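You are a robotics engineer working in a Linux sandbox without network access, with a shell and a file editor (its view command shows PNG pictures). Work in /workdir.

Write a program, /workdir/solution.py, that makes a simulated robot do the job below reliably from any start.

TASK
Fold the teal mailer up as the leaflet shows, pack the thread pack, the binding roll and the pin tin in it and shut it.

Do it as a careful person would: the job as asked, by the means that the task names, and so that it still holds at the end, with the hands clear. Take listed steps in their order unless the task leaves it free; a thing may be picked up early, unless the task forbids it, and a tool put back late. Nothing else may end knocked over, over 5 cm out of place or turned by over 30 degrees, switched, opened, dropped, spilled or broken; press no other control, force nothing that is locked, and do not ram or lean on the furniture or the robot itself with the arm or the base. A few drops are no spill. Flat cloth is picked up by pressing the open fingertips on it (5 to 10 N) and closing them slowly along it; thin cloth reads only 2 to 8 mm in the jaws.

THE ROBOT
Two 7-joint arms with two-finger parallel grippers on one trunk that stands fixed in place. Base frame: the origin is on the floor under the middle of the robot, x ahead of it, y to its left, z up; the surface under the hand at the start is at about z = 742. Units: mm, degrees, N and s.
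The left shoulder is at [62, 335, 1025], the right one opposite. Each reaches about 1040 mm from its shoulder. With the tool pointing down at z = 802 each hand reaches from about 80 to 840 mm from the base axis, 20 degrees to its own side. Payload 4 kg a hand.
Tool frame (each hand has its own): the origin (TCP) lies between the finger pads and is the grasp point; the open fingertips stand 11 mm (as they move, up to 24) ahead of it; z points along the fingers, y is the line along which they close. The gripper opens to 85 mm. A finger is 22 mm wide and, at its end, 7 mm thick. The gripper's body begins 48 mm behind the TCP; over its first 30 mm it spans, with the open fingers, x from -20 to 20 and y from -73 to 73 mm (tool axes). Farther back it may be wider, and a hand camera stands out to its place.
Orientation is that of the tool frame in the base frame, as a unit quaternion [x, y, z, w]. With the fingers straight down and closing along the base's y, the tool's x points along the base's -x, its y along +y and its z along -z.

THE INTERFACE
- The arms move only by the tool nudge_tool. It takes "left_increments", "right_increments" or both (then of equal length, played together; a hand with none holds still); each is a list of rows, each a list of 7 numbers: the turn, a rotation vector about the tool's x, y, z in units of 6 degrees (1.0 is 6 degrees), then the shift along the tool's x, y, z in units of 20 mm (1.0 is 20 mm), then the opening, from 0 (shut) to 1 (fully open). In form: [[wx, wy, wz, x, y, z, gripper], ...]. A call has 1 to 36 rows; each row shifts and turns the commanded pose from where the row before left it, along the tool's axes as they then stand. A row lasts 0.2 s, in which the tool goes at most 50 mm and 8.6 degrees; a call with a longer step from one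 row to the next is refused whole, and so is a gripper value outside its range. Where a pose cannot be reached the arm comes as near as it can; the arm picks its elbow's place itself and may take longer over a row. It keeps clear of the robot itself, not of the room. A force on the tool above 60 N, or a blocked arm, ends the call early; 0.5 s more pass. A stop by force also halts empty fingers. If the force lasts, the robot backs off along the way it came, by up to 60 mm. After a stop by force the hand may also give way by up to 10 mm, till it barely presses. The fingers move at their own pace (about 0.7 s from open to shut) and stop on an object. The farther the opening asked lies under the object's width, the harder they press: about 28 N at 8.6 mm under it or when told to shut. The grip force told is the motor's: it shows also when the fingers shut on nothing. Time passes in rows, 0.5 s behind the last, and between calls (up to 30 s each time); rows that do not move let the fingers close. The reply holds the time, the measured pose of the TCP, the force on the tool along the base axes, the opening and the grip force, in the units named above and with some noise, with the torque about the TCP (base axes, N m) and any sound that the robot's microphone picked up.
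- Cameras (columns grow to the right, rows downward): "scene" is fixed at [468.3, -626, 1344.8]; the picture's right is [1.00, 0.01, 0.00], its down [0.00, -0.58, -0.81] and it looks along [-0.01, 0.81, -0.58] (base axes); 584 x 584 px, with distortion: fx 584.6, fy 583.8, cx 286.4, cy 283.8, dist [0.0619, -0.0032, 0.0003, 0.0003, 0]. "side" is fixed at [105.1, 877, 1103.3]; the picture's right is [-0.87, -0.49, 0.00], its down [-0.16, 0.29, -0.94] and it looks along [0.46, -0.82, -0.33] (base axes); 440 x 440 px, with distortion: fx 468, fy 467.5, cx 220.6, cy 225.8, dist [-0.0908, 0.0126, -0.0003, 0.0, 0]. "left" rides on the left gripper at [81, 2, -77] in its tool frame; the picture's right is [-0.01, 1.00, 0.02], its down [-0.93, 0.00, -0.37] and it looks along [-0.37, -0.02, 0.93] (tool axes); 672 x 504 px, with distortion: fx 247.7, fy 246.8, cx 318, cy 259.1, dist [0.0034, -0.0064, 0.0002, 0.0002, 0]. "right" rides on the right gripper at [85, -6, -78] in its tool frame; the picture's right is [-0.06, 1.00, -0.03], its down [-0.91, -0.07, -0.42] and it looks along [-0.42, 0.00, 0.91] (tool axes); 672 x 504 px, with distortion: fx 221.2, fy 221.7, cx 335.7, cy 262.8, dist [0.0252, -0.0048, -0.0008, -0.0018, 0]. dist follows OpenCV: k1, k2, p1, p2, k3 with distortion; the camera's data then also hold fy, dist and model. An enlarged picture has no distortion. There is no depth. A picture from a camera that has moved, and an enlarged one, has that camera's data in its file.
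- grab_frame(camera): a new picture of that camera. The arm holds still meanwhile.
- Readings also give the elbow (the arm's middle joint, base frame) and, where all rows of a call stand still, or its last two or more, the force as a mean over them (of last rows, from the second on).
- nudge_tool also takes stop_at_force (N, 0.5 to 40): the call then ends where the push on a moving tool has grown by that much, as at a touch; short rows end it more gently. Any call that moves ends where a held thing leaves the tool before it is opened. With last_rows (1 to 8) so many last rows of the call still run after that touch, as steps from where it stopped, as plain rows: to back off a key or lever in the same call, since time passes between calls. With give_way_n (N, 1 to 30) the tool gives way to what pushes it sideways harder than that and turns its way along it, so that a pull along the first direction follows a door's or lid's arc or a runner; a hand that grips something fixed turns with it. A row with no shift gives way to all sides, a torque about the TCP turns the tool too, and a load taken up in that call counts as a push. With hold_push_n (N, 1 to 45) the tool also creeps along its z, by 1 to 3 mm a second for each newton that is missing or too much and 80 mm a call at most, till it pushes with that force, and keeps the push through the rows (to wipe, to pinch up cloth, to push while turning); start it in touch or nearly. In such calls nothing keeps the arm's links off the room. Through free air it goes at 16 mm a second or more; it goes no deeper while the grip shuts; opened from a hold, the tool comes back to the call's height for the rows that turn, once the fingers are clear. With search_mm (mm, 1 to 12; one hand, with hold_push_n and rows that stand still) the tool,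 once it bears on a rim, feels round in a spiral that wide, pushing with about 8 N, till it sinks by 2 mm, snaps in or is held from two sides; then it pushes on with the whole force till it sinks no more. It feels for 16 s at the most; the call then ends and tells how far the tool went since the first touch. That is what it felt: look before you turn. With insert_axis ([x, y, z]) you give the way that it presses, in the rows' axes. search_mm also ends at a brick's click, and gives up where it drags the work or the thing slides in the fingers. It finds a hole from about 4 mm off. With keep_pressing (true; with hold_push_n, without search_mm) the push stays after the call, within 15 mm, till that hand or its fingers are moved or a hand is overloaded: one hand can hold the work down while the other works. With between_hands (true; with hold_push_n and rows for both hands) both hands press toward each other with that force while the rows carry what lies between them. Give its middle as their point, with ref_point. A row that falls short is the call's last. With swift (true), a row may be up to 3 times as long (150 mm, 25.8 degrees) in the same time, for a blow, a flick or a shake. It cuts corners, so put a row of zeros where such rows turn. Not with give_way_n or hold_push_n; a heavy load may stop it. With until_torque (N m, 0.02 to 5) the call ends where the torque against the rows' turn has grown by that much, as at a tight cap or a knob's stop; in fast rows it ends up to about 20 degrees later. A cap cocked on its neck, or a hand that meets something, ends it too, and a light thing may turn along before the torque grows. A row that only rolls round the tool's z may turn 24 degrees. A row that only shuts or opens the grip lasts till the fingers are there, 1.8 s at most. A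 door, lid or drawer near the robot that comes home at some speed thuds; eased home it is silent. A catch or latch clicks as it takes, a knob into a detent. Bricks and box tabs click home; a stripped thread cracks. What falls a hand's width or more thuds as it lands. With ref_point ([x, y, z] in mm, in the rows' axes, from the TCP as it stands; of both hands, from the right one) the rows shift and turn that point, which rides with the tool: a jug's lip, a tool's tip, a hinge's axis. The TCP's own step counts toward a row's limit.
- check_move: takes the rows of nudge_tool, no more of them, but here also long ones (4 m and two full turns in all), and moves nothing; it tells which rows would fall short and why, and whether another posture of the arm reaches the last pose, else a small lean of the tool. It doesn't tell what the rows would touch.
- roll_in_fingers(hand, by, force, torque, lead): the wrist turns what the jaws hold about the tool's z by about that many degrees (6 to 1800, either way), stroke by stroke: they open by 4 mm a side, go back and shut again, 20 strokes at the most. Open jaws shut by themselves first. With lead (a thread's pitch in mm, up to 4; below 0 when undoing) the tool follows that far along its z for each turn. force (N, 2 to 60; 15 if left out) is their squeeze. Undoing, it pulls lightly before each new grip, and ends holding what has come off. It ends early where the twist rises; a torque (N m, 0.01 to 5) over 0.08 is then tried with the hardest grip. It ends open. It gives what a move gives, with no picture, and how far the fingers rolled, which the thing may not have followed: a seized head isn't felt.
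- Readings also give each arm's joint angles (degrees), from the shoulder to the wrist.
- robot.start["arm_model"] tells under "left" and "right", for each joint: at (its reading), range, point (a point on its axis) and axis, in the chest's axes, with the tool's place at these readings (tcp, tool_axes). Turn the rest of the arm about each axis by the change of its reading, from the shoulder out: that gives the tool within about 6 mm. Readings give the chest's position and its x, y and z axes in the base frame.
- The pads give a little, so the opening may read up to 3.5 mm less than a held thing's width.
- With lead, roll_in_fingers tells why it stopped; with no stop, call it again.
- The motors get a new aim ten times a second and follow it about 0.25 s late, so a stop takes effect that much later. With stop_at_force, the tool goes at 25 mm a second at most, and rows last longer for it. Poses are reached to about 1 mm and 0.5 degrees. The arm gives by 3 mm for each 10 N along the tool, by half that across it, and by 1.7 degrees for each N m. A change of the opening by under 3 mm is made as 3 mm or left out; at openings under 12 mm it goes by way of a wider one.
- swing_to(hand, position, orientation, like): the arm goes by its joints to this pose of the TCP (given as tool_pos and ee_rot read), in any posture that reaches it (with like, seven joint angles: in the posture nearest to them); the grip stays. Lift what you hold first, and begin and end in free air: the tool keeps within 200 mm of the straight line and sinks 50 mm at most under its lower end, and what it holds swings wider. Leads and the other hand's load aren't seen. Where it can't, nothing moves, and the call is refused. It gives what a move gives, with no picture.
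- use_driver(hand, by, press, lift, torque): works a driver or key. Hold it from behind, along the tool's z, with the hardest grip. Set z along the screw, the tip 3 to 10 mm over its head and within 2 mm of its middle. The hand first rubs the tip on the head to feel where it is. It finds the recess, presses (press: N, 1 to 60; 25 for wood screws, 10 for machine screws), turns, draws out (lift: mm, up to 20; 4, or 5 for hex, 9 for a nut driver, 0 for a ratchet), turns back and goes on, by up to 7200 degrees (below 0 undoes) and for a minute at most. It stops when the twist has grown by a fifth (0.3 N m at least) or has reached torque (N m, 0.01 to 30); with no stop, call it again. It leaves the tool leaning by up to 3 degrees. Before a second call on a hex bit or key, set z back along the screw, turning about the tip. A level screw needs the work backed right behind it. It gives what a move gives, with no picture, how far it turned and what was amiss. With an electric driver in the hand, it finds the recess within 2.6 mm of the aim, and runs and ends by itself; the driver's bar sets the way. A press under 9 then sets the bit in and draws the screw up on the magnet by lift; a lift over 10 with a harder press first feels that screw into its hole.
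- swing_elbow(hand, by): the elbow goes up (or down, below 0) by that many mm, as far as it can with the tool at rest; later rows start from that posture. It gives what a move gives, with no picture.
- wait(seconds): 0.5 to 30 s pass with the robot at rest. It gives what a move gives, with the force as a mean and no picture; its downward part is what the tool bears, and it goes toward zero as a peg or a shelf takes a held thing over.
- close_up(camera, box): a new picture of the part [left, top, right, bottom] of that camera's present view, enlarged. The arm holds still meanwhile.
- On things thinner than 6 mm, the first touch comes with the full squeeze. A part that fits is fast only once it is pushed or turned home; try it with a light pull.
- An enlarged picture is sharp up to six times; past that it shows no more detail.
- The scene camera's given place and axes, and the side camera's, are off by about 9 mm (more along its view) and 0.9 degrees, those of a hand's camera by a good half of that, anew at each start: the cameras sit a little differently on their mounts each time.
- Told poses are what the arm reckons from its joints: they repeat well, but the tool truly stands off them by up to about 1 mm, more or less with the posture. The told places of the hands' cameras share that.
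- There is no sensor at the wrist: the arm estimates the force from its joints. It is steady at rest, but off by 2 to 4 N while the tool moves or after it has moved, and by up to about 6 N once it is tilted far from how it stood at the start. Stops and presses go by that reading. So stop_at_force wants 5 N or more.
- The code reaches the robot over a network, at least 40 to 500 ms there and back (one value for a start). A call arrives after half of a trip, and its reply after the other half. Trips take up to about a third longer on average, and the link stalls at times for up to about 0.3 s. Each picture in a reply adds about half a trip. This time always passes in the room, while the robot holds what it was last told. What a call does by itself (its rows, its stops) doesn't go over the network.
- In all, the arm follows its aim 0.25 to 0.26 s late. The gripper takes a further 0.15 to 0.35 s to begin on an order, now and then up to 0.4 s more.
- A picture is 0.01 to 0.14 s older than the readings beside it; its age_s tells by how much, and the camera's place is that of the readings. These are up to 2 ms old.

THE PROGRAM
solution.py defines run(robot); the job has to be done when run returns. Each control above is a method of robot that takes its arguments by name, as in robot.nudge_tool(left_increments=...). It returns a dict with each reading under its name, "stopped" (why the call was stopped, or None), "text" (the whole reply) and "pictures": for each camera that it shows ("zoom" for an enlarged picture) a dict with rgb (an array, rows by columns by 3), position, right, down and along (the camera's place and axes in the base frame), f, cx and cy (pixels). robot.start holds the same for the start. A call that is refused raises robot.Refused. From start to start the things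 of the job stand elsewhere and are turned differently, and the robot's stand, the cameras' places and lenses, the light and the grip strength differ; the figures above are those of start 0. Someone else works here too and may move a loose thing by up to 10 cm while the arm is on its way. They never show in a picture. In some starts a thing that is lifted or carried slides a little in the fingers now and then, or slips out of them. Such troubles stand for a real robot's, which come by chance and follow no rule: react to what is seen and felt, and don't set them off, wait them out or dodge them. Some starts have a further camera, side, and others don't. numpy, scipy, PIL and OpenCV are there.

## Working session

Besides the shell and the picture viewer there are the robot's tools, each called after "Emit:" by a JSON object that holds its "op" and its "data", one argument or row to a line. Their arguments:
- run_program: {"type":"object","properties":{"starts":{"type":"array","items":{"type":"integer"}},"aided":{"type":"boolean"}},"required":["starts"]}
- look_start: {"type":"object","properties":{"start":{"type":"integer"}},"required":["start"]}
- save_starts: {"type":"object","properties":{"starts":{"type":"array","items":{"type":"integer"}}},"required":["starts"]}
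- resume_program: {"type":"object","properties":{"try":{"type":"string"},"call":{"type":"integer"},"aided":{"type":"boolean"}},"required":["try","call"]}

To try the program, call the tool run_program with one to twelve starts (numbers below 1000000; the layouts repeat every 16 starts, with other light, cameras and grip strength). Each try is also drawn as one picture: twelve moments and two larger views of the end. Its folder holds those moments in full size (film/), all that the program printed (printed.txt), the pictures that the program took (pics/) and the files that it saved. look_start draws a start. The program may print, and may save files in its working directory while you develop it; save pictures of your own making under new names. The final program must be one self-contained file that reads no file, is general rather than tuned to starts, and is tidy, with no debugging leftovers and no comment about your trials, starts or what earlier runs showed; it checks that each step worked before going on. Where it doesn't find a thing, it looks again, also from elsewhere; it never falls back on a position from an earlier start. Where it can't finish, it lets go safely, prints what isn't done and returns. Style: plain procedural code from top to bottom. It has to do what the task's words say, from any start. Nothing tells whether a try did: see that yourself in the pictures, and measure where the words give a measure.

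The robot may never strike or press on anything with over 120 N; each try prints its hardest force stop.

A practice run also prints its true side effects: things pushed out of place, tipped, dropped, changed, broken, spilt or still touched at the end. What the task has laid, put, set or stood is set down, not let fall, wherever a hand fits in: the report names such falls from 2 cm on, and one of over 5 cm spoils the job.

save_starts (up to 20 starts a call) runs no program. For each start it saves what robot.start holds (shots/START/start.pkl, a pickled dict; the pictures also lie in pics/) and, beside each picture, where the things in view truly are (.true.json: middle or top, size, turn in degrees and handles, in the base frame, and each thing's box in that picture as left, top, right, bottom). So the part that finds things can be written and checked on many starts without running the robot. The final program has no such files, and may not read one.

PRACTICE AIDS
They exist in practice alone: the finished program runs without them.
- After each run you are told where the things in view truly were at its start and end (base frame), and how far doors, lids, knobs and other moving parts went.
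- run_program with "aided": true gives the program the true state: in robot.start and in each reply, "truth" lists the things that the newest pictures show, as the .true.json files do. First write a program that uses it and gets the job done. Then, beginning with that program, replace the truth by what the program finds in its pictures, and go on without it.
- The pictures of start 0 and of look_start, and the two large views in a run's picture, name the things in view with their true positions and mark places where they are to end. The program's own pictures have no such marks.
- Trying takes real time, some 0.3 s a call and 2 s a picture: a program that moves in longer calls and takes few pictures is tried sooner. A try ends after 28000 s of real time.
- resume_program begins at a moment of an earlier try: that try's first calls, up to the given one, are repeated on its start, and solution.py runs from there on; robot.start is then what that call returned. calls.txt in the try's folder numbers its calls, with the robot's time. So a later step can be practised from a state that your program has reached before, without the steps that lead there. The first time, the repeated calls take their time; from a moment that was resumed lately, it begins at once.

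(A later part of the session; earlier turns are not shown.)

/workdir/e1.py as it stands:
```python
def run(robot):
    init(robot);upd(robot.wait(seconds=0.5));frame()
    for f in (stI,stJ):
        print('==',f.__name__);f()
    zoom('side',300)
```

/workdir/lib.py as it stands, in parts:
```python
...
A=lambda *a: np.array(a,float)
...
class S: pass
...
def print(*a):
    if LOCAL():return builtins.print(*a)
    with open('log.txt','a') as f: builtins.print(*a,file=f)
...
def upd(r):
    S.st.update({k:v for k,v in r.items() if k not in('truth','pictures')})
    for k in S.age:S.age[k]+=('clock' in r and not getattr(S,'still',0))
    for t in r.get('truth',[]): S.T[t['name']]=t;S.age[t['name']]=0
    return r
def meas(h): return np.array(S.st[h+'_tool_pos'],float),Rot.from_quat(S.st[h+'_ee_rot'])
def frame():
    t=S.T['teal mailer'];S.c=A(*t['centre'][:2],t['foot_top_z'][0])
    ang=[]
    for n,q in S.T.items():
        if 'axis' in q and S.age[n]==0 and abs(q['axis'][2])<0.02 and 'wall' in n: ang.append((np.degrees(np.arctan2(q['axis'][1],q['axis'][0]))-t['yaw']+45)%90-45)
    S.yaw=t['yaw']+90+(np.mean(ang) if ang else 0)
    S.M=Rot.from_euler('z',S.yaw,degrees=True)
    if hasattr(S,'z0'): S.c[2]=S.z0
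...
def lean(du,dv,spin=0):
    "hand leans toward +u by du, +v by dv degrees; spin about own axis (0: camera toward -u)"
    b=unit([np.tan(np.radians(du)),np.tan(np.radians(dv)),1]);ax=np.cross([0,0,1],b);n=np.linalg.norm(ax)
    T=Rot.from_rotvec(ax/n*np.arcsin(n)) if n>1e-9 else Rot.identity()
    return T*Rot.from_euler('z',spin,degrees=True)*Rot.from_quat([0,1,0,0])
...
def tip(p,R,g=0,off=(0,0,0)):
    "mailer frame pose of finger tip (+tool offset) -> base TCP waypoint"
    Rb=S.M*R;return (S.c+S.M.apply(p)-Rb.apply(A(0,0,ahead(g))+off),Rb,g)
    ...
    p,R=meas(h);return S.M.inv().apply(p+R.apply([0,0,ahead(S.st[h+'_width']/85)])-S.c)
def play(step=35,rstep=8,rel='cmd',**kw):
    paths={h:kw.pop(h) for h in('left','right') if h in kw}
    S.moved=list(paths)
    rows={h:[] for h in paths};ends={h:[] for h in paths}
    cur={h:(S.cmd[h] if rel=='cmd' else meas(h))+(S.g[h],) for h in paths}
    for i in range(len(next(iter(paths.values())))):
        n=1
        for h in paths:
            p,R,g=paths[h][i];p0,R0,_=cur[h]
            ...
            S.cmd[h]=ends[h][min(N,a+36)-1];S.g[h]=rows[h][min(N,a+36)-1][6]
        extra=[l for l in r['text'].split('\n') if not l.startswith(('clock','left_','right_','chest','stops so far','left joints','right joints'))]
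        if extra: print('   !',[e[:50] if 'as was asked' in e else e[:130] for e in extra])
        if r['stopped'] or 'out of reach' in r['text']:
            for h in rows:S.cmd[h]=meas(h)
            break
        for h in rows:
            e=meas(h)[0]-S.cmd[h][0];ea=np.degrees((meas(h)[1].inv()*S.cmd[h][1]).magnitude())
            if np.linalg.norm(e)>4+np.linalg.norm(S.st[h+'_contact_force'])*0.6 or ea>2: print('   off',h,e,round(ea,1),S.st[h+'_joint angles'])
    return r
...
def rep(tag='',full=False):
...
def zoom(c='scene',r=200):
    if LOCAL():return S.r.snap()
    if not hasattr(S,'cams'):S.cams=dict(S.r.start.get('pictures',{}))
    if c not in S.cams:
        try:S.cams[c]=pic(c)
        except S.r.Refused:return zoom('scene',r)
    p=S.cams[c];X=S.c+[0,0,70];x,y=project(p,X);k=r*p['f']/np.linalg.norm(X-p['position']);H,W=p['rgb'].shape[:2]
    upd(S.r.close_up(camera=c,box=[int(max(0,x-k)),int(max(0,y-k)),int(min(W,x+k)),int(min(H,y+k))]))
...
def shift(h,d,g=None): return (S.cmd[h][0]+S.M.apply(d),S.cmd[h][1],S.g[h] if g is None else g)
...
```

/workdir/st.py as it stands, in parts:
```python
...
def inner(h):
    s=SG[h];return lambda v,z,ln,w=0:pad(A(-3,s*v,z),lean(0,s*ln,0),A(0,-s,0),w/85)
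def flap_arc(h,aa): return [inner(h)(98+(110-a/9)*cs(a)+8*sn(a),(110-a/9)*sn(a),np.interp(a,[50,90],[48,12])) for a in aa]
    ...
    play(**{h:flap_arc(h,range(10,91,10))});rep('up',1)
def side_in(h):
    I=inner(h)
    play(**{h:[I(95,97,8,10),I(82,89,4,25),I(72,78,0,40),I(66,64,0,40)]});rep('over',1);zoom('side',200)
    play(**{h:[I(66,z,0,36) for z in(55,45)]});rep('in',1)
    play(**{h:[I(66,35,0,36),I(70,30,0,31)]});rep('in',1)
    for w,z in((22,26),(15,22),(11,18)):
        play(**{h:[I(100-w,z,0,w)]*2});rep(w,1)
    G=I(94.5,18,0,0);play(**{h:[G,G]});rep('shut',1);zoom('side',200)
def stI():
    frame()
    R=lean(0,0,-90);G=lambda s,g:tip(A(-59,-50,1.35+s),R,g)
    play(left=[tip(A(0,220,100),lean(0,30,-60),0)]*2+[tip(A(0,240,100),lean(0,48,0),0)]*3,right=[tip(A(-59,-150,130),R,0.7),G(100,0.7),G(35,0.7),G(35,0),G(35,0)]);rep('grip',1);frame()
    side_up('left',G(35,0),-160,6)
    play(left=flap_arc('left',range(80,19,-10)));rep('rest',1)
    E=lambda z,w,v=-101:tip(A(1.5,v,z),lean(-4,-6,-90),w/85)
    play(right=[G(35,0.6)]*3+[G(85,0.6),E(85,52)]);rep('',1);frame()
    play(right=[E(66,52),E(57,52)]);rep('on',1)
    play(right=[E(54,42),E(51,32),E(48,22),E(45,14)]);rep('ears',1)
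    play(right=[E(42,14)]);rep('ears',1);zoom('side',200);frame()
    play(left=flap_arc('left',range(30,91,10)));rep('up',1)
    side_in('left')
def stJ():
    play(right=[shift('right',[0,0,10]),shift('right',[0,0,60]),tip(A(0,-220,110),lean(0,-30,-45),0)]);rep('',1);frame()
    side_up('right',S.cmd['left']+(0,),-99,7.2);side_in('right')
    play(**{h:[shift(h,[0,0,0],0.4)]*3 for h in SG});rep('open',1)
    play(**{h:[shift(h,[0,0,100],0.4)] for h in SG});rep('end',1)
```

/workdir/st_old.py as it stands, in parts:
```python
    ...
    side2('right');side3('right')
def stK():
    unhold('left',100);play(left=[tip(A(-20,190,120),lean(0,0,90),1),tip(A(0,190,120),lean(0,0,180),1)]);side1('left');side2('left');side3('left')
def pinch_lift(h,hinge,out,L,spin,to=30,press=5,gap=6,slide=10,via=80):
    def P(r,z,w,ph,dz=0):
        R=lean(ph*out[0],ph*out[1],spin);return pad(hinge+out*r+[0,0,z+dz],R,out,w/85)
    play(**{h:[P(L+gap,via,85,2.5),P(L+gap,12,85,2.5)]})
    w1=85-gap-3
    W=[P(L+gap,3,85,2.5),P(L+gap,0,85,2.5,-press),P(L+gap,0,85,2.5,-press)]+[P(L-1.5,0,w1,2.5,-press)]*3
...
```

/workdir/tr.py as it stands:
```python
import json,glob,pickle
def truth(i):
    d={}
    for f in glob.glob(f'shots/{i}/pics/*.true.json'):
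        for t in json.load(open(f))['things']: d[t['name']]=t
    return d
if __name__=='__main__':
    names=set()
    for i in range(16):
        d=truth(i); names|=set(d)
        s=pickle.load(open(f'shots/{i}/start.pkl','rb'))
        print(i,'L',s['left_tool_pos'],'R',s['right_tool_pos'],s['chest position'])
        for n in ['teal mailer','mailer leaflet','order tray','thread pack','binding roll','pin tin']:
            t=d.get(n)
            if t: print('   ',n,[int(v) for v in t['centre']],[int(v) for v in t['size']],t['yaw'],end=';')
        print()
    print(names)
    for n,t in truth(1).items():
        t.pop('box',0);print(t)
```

```bash
cd /workdir && ./lg '020*'
```

```text
# 020_start9
== stI
grip t207 l[0,239,99] f[0,-3,0] w0 r[-58,-49,38] f[-1,1,2] w3 | F=90 B=75 lfe=78 rfe=77 lbe=78 rbe=78 lw=13 x=442 y=124 yaw=-90
rolled t210 l[-3,235,7] f[-3,-3,2] w0 r[-59,-54,48] f[0,0,-1] w3 | F=87 ro=6 y=122 tilt=6
down t214 r[-59,-50,38] f[0,0,6] w3 | F=90 lo=10 lt=5 li=4 ro=1 tilt=0
up t220 l[-4,106,99] f[-0,1,1] w0 | lfe=89 lbe=88 lo=86
rest t225 l[-4,202,36] f[-3,-2,1] w0 | lfe=86 lbe=78 lo=44 lt=1 li=1
 t229 r[2,-101,86] f[-1,2,1] w51 | lfe=78
on t232 r[2,-101,59] f[1,2,6] w51 |
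ears t235 r[1,-101,48] f[0,1,7] w13 | F=85 lfe=80 lo=41
ears t238 r[2,-101,46] f[0,1,9] w14 | F=88 B=85 lo=36
up t244 l[-3,106,100] f[-1,-2,1] w0 | lfe=89 lbe=89 lo=89 lt=4 li=4
over t247 l[-3,86,65] f[-1,3,5] w40 | lo=90 lt=75 li=11
in t250 l[-3,83,47] f[1,-0,5] w36 | lt=99 li=16
in t253 l[-3,85,30] f[0,-0,4] w30 | rfe=76 li=44
22 t257 l[-3,90,27] f[1,0,6] w22 | li=60
15 t260 l[-3,91,27] f[-1,-2,13] w20 | lo=89 lt=97 li=64
11 t263 l[-3,91,27] f[-3,-4,22] w20 | lt=94 li=68
shut t266 l[-3,91,27] f[-2,-4,23] w20 | li=69
== stJ
 t271 r[-0,-220,111] f[0,2,2] w0 | B=86 lt=91 li=72
rolled t276 l[-2,92,27] f[-2,-7,22] w16 r[-3,-235,9] f[-1,-0,3] w0 | B=85 lt=78 li=92
down t280 l[-1,94,26] f[-3,2,24] w9 | F=83 lt=70 li=110
up t285 r[-3,-105,101] f[0,0,2] w0 |
over t288 r[-3,-85,65] f[1,-1,2] w40 |
in t292 r[-3,-84,46] f[0,0,4] w36 | lt=72
in t295 r[-3,-85,31] f[1,1,3] w31 | rfe=72 rbe=76 li=108
22 t299 r[-3,-88,27] f[1,2,2] w22 | rfe=70 rbe=75
15 t302 r[-3,-92,23] f[2,3,2] w15 |
11 t304 r[-3,-94,19] f[2,3,2] w11 |
shut t308 r[-2,-94,19] f[3,2,2] w0 |
   off left [0.7 0.4 7.5] 0.3 [41.4, 39.3, 36.0, 116.5, -38.8, 36.4, -158.8]
open t312 l[-1,94,26] f[-0,1,1] w34 r[-2,-94,20] f[2,2,2] w34 | rfe=65 rbe=69 lt=75 li=104
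end t315 l[-2,94,118] f[-1,-1,-1] w34 r[-4,-94,120] f[2,-1,1] w34 |
```

```bash
cd /workdir
python3 - <<'E'
s=open('st.py').read()
a=s.index("    play(**{h:[I(66,z,0,36) for z in(55,45)]})");b=s.index("def stI(")
s=s[:a]+'''    play(**{h:[I(66,z,0,36) for z in(55,45,35,25)]+[I(67,17,0,34)]});rep('in',1)
    for w,z in((27,16),(20,17),(15,18),(11,18)):
        play(**{h:[I(100-w,z,0,w)]*2});rep(w,1)
    G=I(94.5,18,0,0);play(**{h:[G,G]});rep('shut',1)
    play(**{h:[I(94.5,12,0,0),G]});rep('dn',1);zoom('side',200)
'''+s[b:]
s=s.replace("[E(54,42),E(51,32),E(48,22),E(45,14)]","[E(54,42),E(50,31),E(46,20),E(43,13),E(41,8),E(41,8)]").replace("[E(42,14)]","[E(38,8)]")
s+='''def stK():
    for h in SG:
        frame();P=lambda z:tip(A(-3,SG[h]*93,z),lean(0,0,0),0)
        play(**{h:[P(100),P(70)]})
        for z in(58,53,48):play(**{h:[P(z)]},step=5);rep('seat',1)
        play(**{h:[P(100)]});rep('',1)
'''
open('st.py','w').write(s)
E
sed -i 's/(stI,stJ)/(stI,stJ,stK)/' e1.py; ./mk st.py e1.py
```

```text
(no output)
```

Emit:
{"op": "resume_program", "data": {
  "try": "018_start9",
  "call": 78,
  "aided": true
}}

```text
start 9: the program ran to its end; ended at 348 s after 92 calls; force stops 0; side effects: none; picture: runs/021_start9/film.png
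truly, at the start (base frame, mm): teal mailer middle [437.0, 127.0, 735.0], turned -90.0 degrees; thread pack middle [554.0, -288.0, 750.0], turned -147.0 degrees; teal mailer inside top [441.0, 127.0, 737.0], turned -90.0 degrees; binding roll middle [571.0, -364.0, 752.0], turned -133.0 degrees; pin tin middle [522.0, -218.0, 748.0], turned -62.0 degrees; teal mailer back wall middle [526.0, 128.0, 735.0], turned to -0.0 degrees (shut 90.0, open 0.0); teal mailer right back ear middle [524.0, 7.0, 735.0], turned to 0.0 degrees (shut 90.0, open 0.0); order tray middle [567.0, -289.0, 740.0], turned -164.0 degrees; teal mailer lid middle [612.0, 128.0, 735.0], turned to -0.0 degrees (shut 90.0, open 0.0); teal mailer right lid wing middle [614.0, 19.0, 735.0], turned to 0.0 degrees (shut 90.0, open 0.0); teal mailer right outer wall middle [437.0, -1.0, 735.0], turned to -0.0 degrees (shut 90.0, open 0.0); teal mailer right wall top middle [437.0, -34.0, 735.0], turned to 0.0 degrees (shut 90.0, open 0.0); teal mailer tuck flap middle [696.0, 128.0, 735.0], turned to -0.0 degrees (shut 90.0, open 0.0); teal mailer left back ear middle [524.0, 249.0, 735.0], turned to 0.0 degrees (shut 90.0, open 0.0); teal mailer right inner wall middle [437.0, -66.0, 735.0], turned to 0.0 degrees (shut 90.0, open 0.0); teal mailer left lid wing middle [613.0, 237.0, 735.0], turned to 0.0 degrees (shut 90.0, open 0.0)
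truly, at the end (base frame, mm): teal mailer middle [440.0, 18.0, 735.0], turned -90.0 degrees; thread pack middle [558.0, -319.0, 750.0], turned -143.0 degrees; teal mailer inside top [444.0, 18.0, 737.0], turned -90.0 degrees; binding roll middle [581.0, -395.0, 752.0], turned -129.0 degrees; pin tin middle [522.0, -251.0, 748.0], turned -58.0 degrees; teal mailer left lid wing middle [524.0, 127.0, 850.0], turned to 11.4 degrees (shut 90.0, open 0.0); teal mailer right lid wing middle [529.0, -90.0, 849.0], turned to -0.1 degrees (shut 90.0, open 0.0); teal mailer left front ear middle [398.0, 119.0, 769.0], turned to 77.5 degrees (shut 90.0, open 0.0); teal mailer left back ear middle [481.0, 119.0, 769.0], turned to 77.7 degrees (shut 90.0, open 0.0); teal mailer right front ear middle [396.0, -89.0, 769.0], turned to 62.6 degrees (shut 90.0, open 0.0); teal mailer right back ear middle [482.0, -82.0, 769.0], turned to 77.0 degrees (shut 90.0, open 0.0); teal mailer left outer wall middle [440.0, 146.0, 741.0], turned to 10.7 degrees (shut 90.0, open 0.0); teal mailer right outer wall middle [440.0, -110.0, 735.0], turned to -0.0 degrees (shut 90.0, open 0.0); teal mailer left wall top middle [440.0, 178.0, 747.0], turned to 1.1 degrees (shut 90.0, open 0.0); teal mailer lid middle [528.0, 19.0, 848.0], turned to -0.6 degrees (shut 90.0, open 0.0); teal mailer left inner wall middle [440.0, 204.0, 766.0], turned to 27.9 degrees (shut 90.0, open 0.0)
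truly, parts that move: teal mailer back wall turns from 90 (shut) to 0 (open) degrees: -0 at the start, -0 to 90.1 on the way, 75.9 at the end; teal mailer right back ear turns from 90 (shut) to 0 (open) degrees: 0 at the start, 0 to 79 on the way, 77 at the end; teal mailer lid turns from 90 (shut) to 0 (open) degrees: -0 at the start, -1.2 to 0.7 on the way, -0.6 at the end; teal mailer right lid wing turns from 90 (shut) to 0 (open) degrees: 0 at the start, -0.1 to 1.1 on the way, -0.1 at the end; teal mailer right outer wall turns from 90 (shut) to 0 (open) degrees: -0 at the start, -0 to 5.3 on the way, -0 at the end; teal mailer right wall top turns from 90 (shut) to 0 (open) degrees: 0 at the start, -0.2 to 0.2 on the way, 0.2 at the end; teal mailer tuck flap turns from 90 (shut) to 0 (open) degrees: -0 at the start, -0 to -0 on the way, -0 at the end; teal mailer left back ear turns from 90 (shut) to 0 (open) degrees: 0 at the start, 0 to 88 on the way, 77.7 at the end
```

```bash
cd /workdir && ./lg '021*'
```

```text
# 021_start9
== stI
grip t208 l[-1,239,100] f[-1,-3,1] w0 r[-58,-49,38] f[0,1,2] w3 | F=90 B=75 lfe=78 rfe=77 lbe=78 rbe=78 lw=13 x=441 y=124 yaw=-90
rolled t211 l[-4,235,8] f[-3,-2,1] w0 r[-58,-54,48] f[0,2,1] w3 | F=87 ro=5 y=121 tilt=6
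down t215 r[-59,-49,38] f[0,-0,5] w3 | F=89 lo=10 lt=5 li=5 ro=1 tilt=0
up t220 l[-3,106,100] f[-2,1,2] w0 | lfe=89 lbe=88 lo=85
rest t225 l[-4,202,37] f[-3,-3,1] w0 | lfe=85 lbe=78 lo=42 lt=1 li=1
 t229 r[2,-100,86] f[-0,-0,1] w51 | lfe=78
on t231 r[2,-101,59] f[-1,-1,5] w51 | rfe=76
ears t235 r[3,-100,45] f[0,2,8] w6 | F=82 B=88 lo=39
ears t237 r[3,-100,43] f[-0,2,10] w7 | F=84 B=90 lo=37
up t243 l[-3,106,100] f[-1,-3,3] w0 | F=75 B=81 rfe=77 lo=43 x=446 y=50 yaw=-87
over t246 l[-3,86,63] f[0,-1,1] w40 | B=79 lo=38 y=31
in t251 l[-3,84,17] f[0,1,3] w34 | lo=5 lt=7 li=20 x=439 y=10 yaw=-90
27 t254 l[-3,86,17] f[1,-2,5] w27 | lo=-0 lt=9 li=28
20 t257 l[-3,89,20] f[-2,-2,7] w23 | B=78 lt=7 li=34 y=14
15 t260 l[-3,90,22] f[-2,-5,10] w20 | lt=5 li=40 y=17
11 t263 l[-3,91,23] f[-1,-6,11] w19 | lt=2 li=45
shut t266 l[-2,91,23] f[-1,-6,14] w19 | y=19
dn t268 l[-3,91,23] f[-1,-6,14] w19 | lt=0 li=47
== stJ
 t274 r[0,-220,111] f[0,2,1] w0 |
rolled t278 l[0,197,19] f[-8,2,33] w19 r[-3,-235,10] f[-1,2,4] w0 | li=39
down t282 l[0,195,23] f[-2,-3,13] w19 | li=46
up t287 r[-3,-106,101] f[1,2,1] w0 |
over t291 r[-3,-86,64] f[1,1,1] w40 |
in t296 r[-2,-83,18] f[-0,2,2] w33 | rfe=71
27 t298 r[-2,-86,17] f[0,3,2] w27 |
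20 t302 r[-2,-90,18] f[2,3,1] w20 |
15 t305 r[-2,-92,19] f[2,2,1] w15 |
11 t308 r[-2,-94,19] f[2,3,0] w11 |
shut t311 r[-2,-94,20] f[2,3,0] w0 |
dn t314 r[-3,-94,18] f[2,1,0] w0 |
   off left [ 1.1 -2.4  9.3] 2.1 [40.1, 38.6, 35.7, 117.2, -41.6, 36.7, -155.5]
open t319 l[1,194,28] f[-3,0,2] w34 r[-3,-94,19] f[2,1,0] w34 | rfe=63 lo=11 li=28
end t322 l[-1,198,118] f[-1,-2,1] w34 r[-3,-94,120] f[-0,0,0] w34 |
== stK
seat t327 l[-3,93,57] f[-0,-1,3] w0 | B=76
seat t330 l[-3,93,52] f[-0,-0,3] w0 |
seat t332 l[-3,94,47] f[-2,-1,2] w0 |
 t335 l[-4,93,99] f[-1,-1,-1] w0 |
seat t339 r[-2,-92,58] f[-1,1,2] w0 |
seat t342 r[-3,-93,53] f[2,1,1] w0 |
seat t344 r[-2,-92,49] f[1,0,1] w0 |
 t347 r[-3,-92,101] f[0,1,1] w0 |
```

```bash
cd /workdir
python3 - <<'E'
s=open('st.py').read()
s=s.replace("""def side_in(h):
    I=inner(h)
    play(**{h:[I(95,97,8,10),I(82,89,4,25),I(72,78,0,40),I(66,64,0,40)]});rep('over',1);zoom('side',200)
""","""    play(**{h:[I(95,97,8,10),I(82,89,4,25),I(72,78,0,40),I(66,68,0,40)]});rep('over',1)
def side_in(h):
    I=inner(h)
""")
a=s.index("    play(left=flap_arc('left',range(80,19,-10)))");b=s.index("def stJ(")
s=s[:a]+'''    E=lambda z,w,v=-100:tip(A(1.5,v,z),lean(-3,-3,-90),w/85)
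    play(right=[G(35,0.6)]*3+[G(85,0.6),E(85,85)]);rep('',1)
    play(right=[E(68,85),E(56,85)]);rep('on',1)
    play(right=[E(55,74),E(53,62),E(51,50),E(49,40),E(49,40)]);rep('ears',1);zoom('side',200)
    side_in('left')
'''+s[b:]
open('st.py','w').write(s)
E
./mk st.py e1.py
```

```text
(no output)
```

Emit:
{"op": "resume_program", "data": {
  "try": "018_start9",
  "call": 78,
  "aided": true
}}

```text
start 9: the program ran to its end; ended at 334 s after 84 calls; force stops 0; side effects: none; picture: runs/022_start9/film.png
truly, at the start (base frame, mm): teal mailer middle [437.0, 127.0, 735.0], turned -90.0 degrees; thread pack middle [554.0, -288.0, 750.0], turned -147.0 degrees; teal mailer inside top [441.0, 127.0, 737.0], turned -90.0 degrees; binding roll middle [571.0, -364.0, 752.0], turned -133.0 degrees; pin tin middle [522.0, -218.0, 748.0], turned -62.0 degrees; teal mailer back wall middle [526.0, 128.0, 735.0], turned to -0.0 degrees (shut 90.0, open 0.0); teal mailer right back ear middle [524.0, 7.0, 735.0], turned to 0.0 degrees (shut 90.0, open 0.0); order tray middle [567.0, -289.0, 740.0], turned -164.0 degrees; teal mailer lid middle [612.0, 128.0, 735.0], turned to -0.0 degrees (shut 90.0, open 0.0); teal mailer right lid wing middle [614.0, 19.0, 735.0], turned to 0.0 degrees (shut 90.0, open 0.0); teal mailer right outer wall middle [437.0, -1.0, 735.0], turned to -0.0 degrees (shut 90.0, open 0.0); teal mailer right wall top middle [437.0, -34.0, 735.0], turned to 0.0 degrees (shut 90.0, open 0.0); teal mailer tuck flap middle [696.0, 128.0, 735.0], turned to -0.0 degrees (shut 90.0, open 0.0); teal mailer left back ear middle [524.0, 249.0, 735.0], turned to 0.0 degrees (shut 90.0, open 0.0); teal mailer right inner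 wall middle [437.0, -66.0, 735.0], turned to 0.0 degrees (shut 90.0, open 0.0); teal mailer left lid wing middle [613.0, 237.0, 735.0], turned to 0.0 degrees (shut 90.0, open 0.0)
truly, at the end (base frame, mm): teal mailer middle [272.0, 113.0, 792.0], turned -97.0 degrees; thread pack middle [554.0, -288.0, 750.0], turned -147.0 degrees; teal mailer inside top [274.0, 112.0, 789.0], turned -97.0 degrees; binding roll middle [571.0, -364.0, 752.0], turned -133.0 degrees; pin tin middle [522.0, -218.0, 748.0], turned -62.0 degrees; teal mailer left inner wall middle [344.0, 212.0, 808.0], turned to 68.8 degrees (shut 90.0, open 0.0); teal mailer right inner wall middle [320.0, 0.0, 808.0], turned to 65.0 degrees (shut 90.0, open 0.0); teal mailer left front ear middle [306.0, 210.0, 840.0], turned to 78.0 degrees (shut 90.0, open 0.0); teal mailer left wall top middle [335.0, 240.0, 805.0], turned to 40.9 degrees (shut 90.0, open 0.0); teal mailer right front ear middle [283.0, 10.0, 840.0], turned to 77.5 degrees (shut 90.0, open 0.0); teal mailer right wall top middle [305.0, -26.0, 805.0], turned to 44.0 degrees (shut 90.0, open 0.0); teal mailer left outer wall middle [308.0, 226.0, 798.0], turned to 52.2 degrees (shut 90.0, open 0.0); teal mailer right outer wall middle [281.0, -6.0, 798.0], turned to 51.9 degrees (shut 90.0, open 0.0); teal mailer left back ear middle [326.0, 207.0, 761.0], turned to 77.9 degrees (shut 90.0, open 0.0); teal mailer right back ear middle [303.0, 8.0, 761.0], turned to 77.9 degrees (shut 90.0, open 0.0); teal mailer front wall middle [283.0, 111.0, 863.0], turned to 75.9 degrees (shut 90.0, open 0.0)
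truly, parts that move: teal mailer back wall turns from 90 (shut) to 0 (open) degrees: -0 at the start, -0 to 82.8 on the way, 76.3 at the end; teal mailer right back ear turns from 90 (shut) to 0 (open) degrees: 0 at the start, 0 to 90.3 on the way, 77.9 at the end; teal mailer lid turns from 90 (shut) to 0 (open) degrees: -0 at the start, -0 to 0.7 on the way, 0.6 at the end; teal mailer right lid wing turns from 90 (shut) to 0 (open) degrees: 0 at the start, 0 to 1.3 on the way, 1.3 at the end; teal mailer right outer wall turns from 90 (shut) to 0 (open) degrees: -0 at the start, -0 to 90.4 on the way, 51.9 at the end; teal mailer right wall top turns from 90 (shut) to 0 (open) degrees: 0 at the start, -0.2 to 77.3 on the way, 44 at the end; teal mailer tuck flap turns from 90 (shut) to 0 (open) degrees: -0 at the start, -0 to -0 on the way, -0 at the end; teal mailer left back ear turns from 90 (shut) to 0 (open) degrees: 0 at the start, 0 to 100.6 on the way, 77.9 at the end
```

```bash
cd /workdir && ./lg '022*'
```

```text
# 022_start9
== stI
grip t207 l[0,239,99] f[0,-3,0] w0 r[-58,-49,38] f[-1,1,2] w3 | F=90 B=75 lfe=78 rfe=77 lbe=78 rbe=78 lw=13 x=442 y=124 yaw=-90
rolled t210 l[-3,235,7] f[-3,-3,2] w0 r[-59,-54,48] f[0,0,-1] w3 | F=87 ro=6 y=122 tilt=6
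down t214 r[-59,-50,38] f[0,0,6] w3 | F=90 lo=10 lt=5 li=4 ro=1 tilt=0
up t220 l[-4,106,99] f[-0,1,1] w0 | lfe=89 lbe=88 lo=86
over t223 l[-4,86,68] f[1,1,6] w40 | lbe=100 lo=90 lt=65 li=13
 t227 r[2,-99,86] f[1,2,1] w85 |
on t230 r[2,-99,59] f[2,-0,7] w86 |
ears t234 r[-1,-97,56] f[-6,-1,13] w41 | rfe=84 lt=68 li=11 x=444
in t239 l[-4,80,25] f[-5,-5,20] w44 | F=92 lbe=89 lt=49 li=109
27 t241 l[-4,82,23] f[-2,-9,17] w42 | lt=53 li=113
20 t244 l[-4,86,22] f[-2,-7,13] w37 | rfe=79 lt=59 li=120 y=124
15 t247 l[-4,86,22] f[-2,-11,11] w37 | lt=61 li=118
11 t250 l[-3,89,23] f[-1,-10,11] w36 | rfe=74 lt=63 li=117 y=127
shut t252 l[-3,89,23] f[-1,-10,12] w36 |
dn t255 l[-3,89,22] f[-1,-10,13] w36 | lt=65 li=114
== stJ
 t260 r[-1,-220,111] f[1,2,1] w0 | B=83 li=113
rolled t264 l[-4,91,24] f[-3,-5,12] w36 r[-3,-235,9] f[0,0,4] w0 | lt=68 y=130 tilt=8
down t268 l[-4,90,22] f[-3,-3,14] w35 | F=89 ro=9 rt=5 ri=4 tilt=1
up t274 r[-3,-106,101] f[2,-1,1] w0 | rfe=88 rbe=88 li=111 ro=84 rt=7 ri=6
over t277 r[-3,-86,70] f[1,-1,5] w40 | rfe=90 rbe=90 lt=70 ro=90 rt=65 ri=12
in t280 r[-3,-84,18] f[1,2,4] w34 | lt=72 li=108 rt=77 ri=76
   ! ['stopped in row 2 (left hand): the held thing left the tool; the commanded pose is now the measured one']
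27 t284 r[-2,-89,16] f[0,1,1] w28 | F=83 lt=70 li=110 ri=80 y=125
20 t287 r[-2,-92,16] f[2,-3,3] w18 | ri=91 y=127
15 t290 r[-3,-93,17] f[2,-1,1] w16 | rt=74 ri=96
11 t293 r[-3,-96,17] f[3,-1,1] w10 | rt=70 ri=110
shut t296 r[-2,-96,17] f[2,-1,2] w9 |
dn t299 r[-2,-96,17] f[1,-1,3] w9 |
open t304 l[-5,92,17] f[-0,-2,3] w34 r[-3,-94,19] f[2,0,2] w34 | lo=89 lt=60 li=102 ro=88 rt=65 ri=95
end t307 l[-4,93,118] f[-2,-0,1] w34 r[-3,-94,119] f[1,1,1] w34 | F=76 lfe=78 rfe=78 lbe=80 rbe=79 lo=55 lt=41 li=70 ro=52 rt=44 ri=65 x=363 y=122 yaw=-94 tilt=80
== stK
seat t313 l[-3,94,57] f[-0,-1,2] w0 | lbe=78 lo=52 x=319 y=106 yaw=-71 tilt=76
seat t315 l[-3,94,52] f[-0,-0,3] w0 | B=76
seat t318 l[-3,94,48] f[-1,-0,2] w0 | y=104
 t320 l[-3,95,99] f[-0,1,-0] w0 |
seat t325 r[-3,-92,58] f[2,0,2] w0 | ri=67 x=273 y=111 yaw=-96
seat t328 r[-3,-92,53] f[2,0,2] w0 |
seat t330 r[-2,-92,48] f[3,0,2] w0 |
 t333 r[-2,-92,100] f[1,1,-1] w0 | ri=65 y=113
```

```bash
cd /workdir
python3 -c "
from tr import *
print(truth(9)['teal mailer right back ear'])"
python3 - <<'E'
s=open('lib.py').read()
s=s.replace("    return r\ndef meas(","""    for t in r.get('truth',[]):
        if t['name'].endswith(' ear') and 'axis' in t and hasattr(S,'M'):
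            a=S.M.inv().apply(t['axis']);k='front' if 'front' in t['name'] else 'back';n=f'teal mailer {k} wall'
            if abs(a[2])>0.2 and S.age.get(n,1):
                a*=np.sign(a[2]);S.T[n]={'now':np.degrees(np.arctan2(a[2],a[0]*(1 if k=='back' else -1)))};S.age[n]=1
    return r
def meas(""")
open('lib.py','w').write(s)
s=open('st.py').read()
s=s.replace("tip(A(1.5,v,z),lean(-3,-3,-90),w/85)","tip(A(1.5,v,z),lean(1,-3,-90),w/85)").replace("[E(55,74),E(53,62),E(51,50),E(49,40),E(49,40)]","[E(55,76),E(53,67),E(51,58),E(49,48),E(49,48)]")
s=s.replace("    play(**{h:[shift(h,[0,0,100],0.4)] for h in SG});rep('end',1)","    play(**{h:[shift(h,[0,0,100],0.4)] for h in SG});rep('end',1)")
open('st.py','w').write(s)
E
./mk st.py e1.py; grep -n -A1 "^77 " runs/018_start4/calls.txt
```

```text
{'name': 'teal mailer right back ear', 'centre': [524.0, 7.0, 735.0], 'handles': [[521.0, -14.0, 735.0]], 'moves': 'turns', 'axis': [-1.0, 0.0, 0.0], 'pivot': [526.0, 33.0, 735.0], 'now': 0.0, 'shut_open': [90.0, 0.0], 'box': [282, 165, 320, 203]}
77:77 167.9 s wait
78-78 169.5 s nudge_tool
```

Emit:
{"op": "resume_program", "data": {
  "try": "018_start9",
  "call": 78,
  "aided": true
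}}

```text
start 9: the program ran to its end; ended at 338 s after 84 calls; force stops 0; side effects: none; picture: runs/023_start9/film.png
truly, at the start (base frame, mm): teal mailer middle [437.0, 127.0, 735.0], turned -90.0 degrees; thread pack middle [554.0, -288.0, 750.0], turned -147.0 degrees; teal mailer inside top [441.0, 127.0, 737.0], turned -90.0 degrees; binding roll middle [571.0, -364.0, 752.0], turned -133.0 degrees; pin tin middle [522.0, -218.0, 748.0], turned -62.0 degrees; teal mailer back wall middle [526.0, 128.0, 735.0], turned to -0.0 degrees (shut 90.0, open 0.0); teal mailer right back ear middle [524.0, 7.0, 735.0], turned to 0.0 degrees (shut 90.0, open 0.0); order tray middle [567.0, -289.0, 740.0], turned -164.0 degrees; teal mailer lid middle [612.0, 128.0, 735.0], turned to -0.0 degrees (shut 90.0, open 0.0); teal mailer right lid wing middle [614.0, 19.0, 735.0], turned to 0.0 degrees (shut 90.0, open 0.0); teal mailer right outer wall middle [437.0, -1.0, 735.0], turned to -0.0 degrees (shut 90.0, open 0.0); teal mailer right wall top middle [437.0, -34.0, 735.0], turned to 0.0 degrees (shut 90.0, open 0.0); teal mailer tuck flap middle [696.0, 128.0, 735.0], turned to -0.0 degrees (shut 90.0, open 0.0); teal mailer left back ear middle [524.0, 249.0, 735.0], turned to 0.0 degrees (shut 90.0, open 0.0); teal mailer right inner wall middle [437.0, -66.0, 735.0], turned to 0.0 degrees (shut 90.0, open 0.0); teal mailer left lid wing middle [613.0, 237.0, 735.0], turned to 0.0 degrees (shut 90.0, open 0.0)
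truly, at the end (base frame, mm): teal mailer middle [443.0, 125.0, 735.0], turned -90.0 degrees; thread pack middle [554.0, -288.0, 750.0], turned -147.0 degrees; teal mailer inside top [447.0, 125.0, 737.0], turned -90.0 degrees; binding roll middle [571.0, -364.0, 752.0], turned -133.0 degrees; pin tin middle [522.0, -218.0, 748.0], turned -62.0 degrees; teal mailer left wall top middle [443.0, 220.0, 794.0], turned to 92.8 degrees (shut 90.0, open 0.0); teal mailer left lid wing middle [503.0, 233.0, 853.0], turned to 12.0 degrees (shut 90.0, open 0.0); teal mailer right inner wall middle [443.0, 18.0, 795.0], turned to 64.4 degrees (shut 90.0, open 0.0); teal mailer right lid wing middle [509.0, 16.0, 853.0], turned to -1.2 degrees (shut 90.0, open 0.0); teal mailer right wall top middle [444.0, -11.0, 784.0], turned to 50.4 degrees (shut 90.0, open 0.0); teal mailer left inner wall middle [443.0, 216.0, 765.0], turned to 86.5 degrees (shut 90.0, open 0.0); teal mailer left outer wall middle [443.0, 223.0, 765.0], turned to 89.5 degrees (shut 90.0, open 0.0); teal mailer left front ear middle [409.0, 220.0, 764.0], turned to 89.5 degrees (shut 90.0, open 0.0); teal mailer left back ear middle [477.0, 220.0, 764.0], turned to 89.5 degrees (shut 90.0, open 0.0); teal mailer right front ear middle [409.0, 27.0, 764.0], turned to 84.7 degrees (shut 90.0, open 0.0); teal mailer right back ear middle [478.0, 28.0, 764.0], turned to 84.9 degrees (shut 90.0, open 0.0)
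truly, parts that move: teal mailer back wall turns from 90 (shut) to 0 (open) degrees: -0 at the start, -0 to 88.7 on the way, 88.6 at the end; teal mailer right back ear turns from 90 (shut) to 0 (open) degrees: 0 at the start, 0 to 90 on the way, 84.9 at the end; teal mailer lid turns from 90 (shut) to 0 (open) degrees: -0 at the start, -1.4 to 0.7 on the way, -1.3 at the end; teal mailer right lid wing turns from 90 (shut) to 0 (open) degrees: 0 at the start, -1.2 to 1.1 on the way, -1.2 at the end; teal mailer right outer wall turns from 90 (shut) to 0 (open) degrees: -0 at the start, -0 to 90.4 on the way, 50.8 at the end; teal mailer right wall top turns from 90 (shut) to 0 (open) degrees: 0 at the start, -0.2 to 89.7 on the way, 50.4 at the end; teal mailer tuck flap turns from 90 (shut) to 0 (open) degrees: -0 at the start, -0 to -0 on the way, -0 at the end; teal mailer left back ear turns from 90 (shut) to 0 (open) degrees: 0 at the start, 0 to 100.6 on the way, 89.5 at the end
```

```bash
cd /workdir && ./lg '023*' | tail -n +7
```

```text
over t223 l[-4,86,69] f[-1,2,5] w40 | lbe=100 lo=90 lt=65 li=13
 t227 r[1,-100,86] f[1,1,1] w85 |
on t230 r[2,-99,59] f[1,2,6] w86 | B=79 lbe=98 rbe=79 lt=68 li=10
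ears t238 r[4,-98,55] f[1,1,10] w47 | F=86 B=91 lbe=90 rbe=81
in t244 l[-4,84,17] f[-1,-2,3] w34 | lt=93 li=60
27 t246 l[-3,86,15] f[-0,-4,0] w27 | lo=89 li=66 x=443
20 t249 l[-3,89,17] f[-0,-4,1] w22 | F=84 rbe=80 lt=89 li=76 y=124
15 t252 l[-3,92,18] f[-2,-1,-0] w16 | lt=74 li=99
   ! ['stopped in row 2 (left hand): the held thing left the tool; the commanded pose is now the measured one']
11 t256 l[-3,94,18] f[-1,1,1] w11 | B=89 li=105
shut t259 l[-3,94,18] f[-1,2,2] w9 | lt=75
dn t262 l[-3,94,18] f[-1,-0,3] w9 |
== stJ
   off right [0.5 1.6 5.9] 1.4 [-29.5, 45.2, -61.2, 115.0, 22.2, 28.5, 98.4]
 t267 r[1,-218,116] f[1,1,1] w0 |
   off right [2.5 2.9 5.3] 0.9 [-44.6, 79.7, -64.9, 117.5, 51.7, 20.9, 142.0]
rolled t271 l[-5,99,18] f[-0,-2,4] w9 r[-0,-232,14] f[-1,0,3] w0 | tilt=7
   off right [3.4 2.8 5.5] 1.3 [-39.4, 77.4, -62.4, 117.9, 52.8, 15.7, 138.1]
down t275 l[-5,96,18] f[-1,-0,2] w9 | ro=12 rt=6 ri=5 tilt=1
   off right [1.2 1.9 6.9] 1.3 [4.5, 45.8, -53.9, 97.0, 38.9, 47.7, 109.1]
up t280 r[-2,-103,107] f[0,-1,1] w0 | B=87 rfe=89 ro=86
   off right [1.3 3.1 7.1] 1.2 [19.4, 51.3, -46.2, 85.6, 41.5, 60.2, 104.3]
over t283 r[-1,-83,75] f[0,-0,5] w40 | rbe=90 ro=90 rt=60 ri=12
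in t287 r[-0,-81,23] f[1,-2,4] w34 | rt=88 ri=57
   off right [3.3 1.7 7.1] 1.1 [20.5, 55.3, -43.1, 87.6, 44.8, 54.6, 102.1]
27 t290 r[1,-85,23] f[2,-1,3] w26 | rt=90 ri=67
   off right [2.9 4.2 7.4] 1.3 [19.8, 54.9, -43.4, 88.4, 44.8, 53.7, 102.2]
20 t294 r[0,-88,24] f[-0,-2,6] w20 | ri=74
   off right [2.6 2.6 6.5] 1.3 [19.5, 54.6, -43.4, 89.0, 44.8, 53.5, 102.1]
15 t296 r[0,-90,24] f[-1,-1,4] w19 | ro=89 rt=86 ri=79
   off right [2.9 2.5 7. ] 1.4 [19.7, 54.5, -43.2, 89.0, 45.0, 53.9, 101.9]
11 t300 r[0,-92,25] f[-1,-2,6] w13 | rt=71 ri=102
shut t303 r[0,-93,25] f[-0,-3,6] w9 | ri=110
   off right [2.5 1.2 7.2] 1.5 [19.6, 54.3, -43.1, 89.4, 45.0, 53.6, 101.9]
dn t306 r[0,-93,25] f[0,-2,6] w9 |
   off right [1.9 2.9 6.4] 1.5 [19.8, 54.5, -43.1, 89.2, 45.1, 53.6, 101.7]
open t310 l[-5,96,19] f[-2,-1,1] w34 r[-0,-92,25] f[1,0,2] w34 | li=103 rt=70
   off right [0.6 2.4 6.1] 1.2 [17.3, 46.8, -48.8, 84.1, 38.0, 65.4, 107.2]
end t313 l[-5,96,119] f[-2,-2,-0] w34 r[-2,-92,125] f[1,2,-1] w34 |
== stK
   ! ['heard: click, click']
seat t317 l[-2,93,62] f[-5,-1,12] w0 | F=87 lt=81 li=98
seat t320 l[-2,93,61] f[-7,-1,20] w0 | lt=88 li=92
seat t322 l[-2,92,61] f[-8,-1,30] w0 | lt=94 li=86
 t325 l[-3,94,100] f[-1,-2,1] w0 | rfe=85 rt=50 ri=64
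   off right [1.2 3.  6.1] 1.2 [18.9, 50.6, -46.1, 86.3, 41.0, 59.9, 104.8]
seat t330 r[-1,-90,64] f[1,-0,4] w0 | rbe=85 ro=50 rt=53 ri=66
   off right [2.2 3.3 9. ] 1.2 [19.2, 51.7, -45.2, 86.9, 41.9, 58.3, 104.2]
seat t332 r[-0,-90,62] f[0,-1,10] w0 |
seat t335 r[-0,-89,61] f[-2,-3,18] w0 | rfe=88 rbe=88 rt=50 ri=70
   off right [0.5 2.4 6.4] 1.2 [18.2, 48.1, -47.5, 84.8, 38.9, 63.3, 106.4]
 t337 r[-2,-90,106] f[2,0,-1] w0 | rfe=85 rbe=85 ri=64
```

```bash
cd /workdir
python3 - <<'E'
s=open('lib.py').read()
s=s.replace("def play(step=35,rstep=8,rel='cmd',**kw):","""def go(**kw):
    "free-air move that corrects a shifted command"
    for i in range(3):
        r=play(quiet=i==0,**kw);bad={}
        for h in('left','right'):
            if h in kw:
                p,R,g=kw[h][-1];q,Q=meas(h)
                if np.linalg.norm(p-q)>2 or np.degrees((R.inv()*Q).magnitude())>1:bad[h]=[kw[h][-1]];S.cmd[h]=(q,Q);print('   resync',h,q-p)
        if not bad:break
        kw=bad
    return r
def play(step=35,rstep=8,rel='cmd',quiet=False,**kw):""")
s=s.replace("            if np.linalg.norm(e)>4+np.linalg.norm(S.st[h+'_contact_force'])*0.6 or ea>2:","            if not quiet and(np.linalg.norm(e)>4+np.linalg.norm(S.st[h+'_contact_force'])*0.6 or ea>2):")
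open('lib.py','w').write(s)
s=open('st.py').read()
a=s.index("    for w,z in((27,16)");b=s.index("def stI(")
s=s[:a]+'''    play(**{h:[I(100-w,z,0,w) for w,z in((27,16),(23,16),(19,17),(15,18),(15,19))]});rep(15,1)
    for i in range(2):
        if not play(**{h:[I(89.5,20,0,10.5)]*2})['stopped']:break
    rep(10,1)
    play(**{h:[I(93,20,0,10.5),I(94,6,0,10.5)]},step=5);rep('drag',1)
    play(**{h:[I(89.5,6,0,10.5),I(94.5,6,0,0),I(94.5,6,0,0)]});rep('shut',1)
'''+s[b:]
s=s.replace("play(right=[shift('right',[0,0,10]),shift('right',[0,0,60]),","go(right=[shift('right',[0,0,10]),shift('right',[0,0,60]),")
s=s.replace("    play(**{h:[shift(h,[0,0,100],0.4)] for h in SG})","    go(**{h:[shift(h,[0,0,100],0.4)] for h in SG})").replace("for z in(58,53,48)","for z in(57,52)")
open('st.py','w').write(s)
E
./mk st.py e1.py
```

```text
(no output)
```

Emit:
{"op": "resume_program", "data": {
  "try": "018_start9",
  "call": 78,
  "aided": true
}}

```text
start 9: the program ran to its end; ended at 319 s after 71 calls; force stops 0; side effects: none; picture: runs/024_start9/film.png
truly, at the start (base frame, mm): teal mailer middle [437.0, 127.0, 735.0], turned -90.0 degrees; thread pack middle [554.0, -288.0, 750.0], turned -147.0 degrees; teal mailer inside top [441.0, 127.0, 737.0], turned -90.0 degrees; binding roll middle [571.0, -364.0, 752.0], turned -133.0 degrees; pin tin middle [522.0, -218.0, 748.0], turned -62.0 degrees; teal mailer back wall middle [526.0, 128.0, 735.0], turned to -0.0 degrees (shut 90.0, open 0.0); teal mailer right back ear middle [524.0, 7.0, 735.0], turned to 0.0 degrees (shut 90.0, open 0.0); order tray middle [567.0, -289.0, 740.0], turned -164.0 degrees; teal mailer lid middle [612.0, 128.0, 735.0], turned to -0.0 degrees (shut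 90.0, open 0.0); teal mailer right lid wing middle [614.0, 19.0, 735.0], turned to 0.0 degrees (shut 90.0, open 0.0); teal mailer right outer wall middle [437.0, -1.0, 735.0], turned to -0.0 degrees (shut 90.0, open 0.0); teal mailer right wall top middle [437.0, -34.0, 735.0], turned to 0.0 degrees (shut 90.0, open 0.0); teal mailer tuck flap middle [696.0, 128.0, 735.0], turned to -0.0 degrees (shut 90.0, open 0.0); teal mailer left back ear middle [524.0, 249.0, 735.0], turned to 0.0 degrees (shut 90.0, open 0.0); teal mailer right inner wall middle [437.0, -66.0, 735.0], turned to 0.0 degrees (shut 90.0, open 0.0); teal mailer left lid wing middle [613.0, 237.0, 735.0], turned to 0.0 degrees (shut 90.0, open 0.0)
truly, at the end (base frame, mm): teal mailer middle [447.0, 124.0, 735.0], turned -91.0 degrees; thread pack middle [554.0, -288.0, 750.0], turned -147.0 degrees; teal mailer inside top [451.0, 123.0, 737.0], turned -91.0 degrees; binding roll middle [571.0, -364.0, 752.0], turned -133.0 degrees; pin tin middle [522.0, -218.0, 748.0], turned -62.0 degrees; teal mailer left wall top middle [448.0, 219.0, 794.0], turned to 88.5 degrees (shut 90.0, open 0.0); teal mailer left lid wing middle [508.0, 231.0, 853.0], turned to 12.2 degrees (shut 90.0, open 0.0); teal mailer right lid wing middle [511.0, 14.0, 853.0], turned to -1.5 degrees (shut 90.0, open 0.0); teal mailer left inner wall middle [448.0, 215.0, 765.0], turned to 90.9 degrees (shut 90.0, open 0.0); teal mailer left outer wall middle [448.0, 222.0, 765.0], turned to 89.5 degrees (shut 90.0, open 0.0); teal mailer left front ear middle [416.0, 219.0, 763.0], turned to 89.5 degrees (shut 90.0, open 0.0); teal mailer right front ear middle [413.0, 23.0, 763.0], turned to 77.4 degrees (shut 90.0, open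 0.0); teal mailer left back ear middle [482.0, 218.0, 764.0], turned to 89.5 degrees (shut 90.0, open 0.0); teal mailer right back ear middle [482.0, 18.0, 764.0], turned to 67.3 degrees (shut 90.0, open 0.0); teal mailer lid middle [511.0, 123.0, 852.0], turned to -1.3 degrees (shut 90.0, open 0.0); teal mailer right outer wall middle [446.0, -4.0, 738.0], turned to 4.6 degrees (shut 90.0, open 0.0)
truly, parts that move: teal mailer back wall turns from 90 (shut) to 0 (open) degrees: -0 at the start, -0 to 88.7 on the way, 88.1 at the end; teal mailer right back ear turns from 90 (shut) to 0 (open) degrees: 0 at the start, 0 to 81.3 on the way, 67.3 at the end; teal mailer lid turns from 90 (shut) to 0 (open) degrees: -0 at the start, -1.4 to 0.7 on the way, -1.3 at the end; teal mailer right lid wing turns from 90 (shut) to 0 (open) degrees: 0 at the start, -1.6 to 1.1 on the way, -1.5 at the end; teal mailer right outer wall turns from 90 (shut) to 0 (open) degrees: -0 at the start, -0 to 9.9 on the way, 4.6 at the end; teal mailer right wall top turns from 90 (shut) to 0 (open) degrees: 0 at the start, -0.2 to 24.5 on the way, 24.5 at the end; teal mailer tuck flap turns from 90 (shut) to 0 (open) degrees: -0 at the start, -0 to -0 on the way, -0 at the end; teal mailer left back ear turns from 90 (shut) to 0 (open) degrees: 0 at the start, 0 to 100.6 on the way, 89.5 at the end
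```

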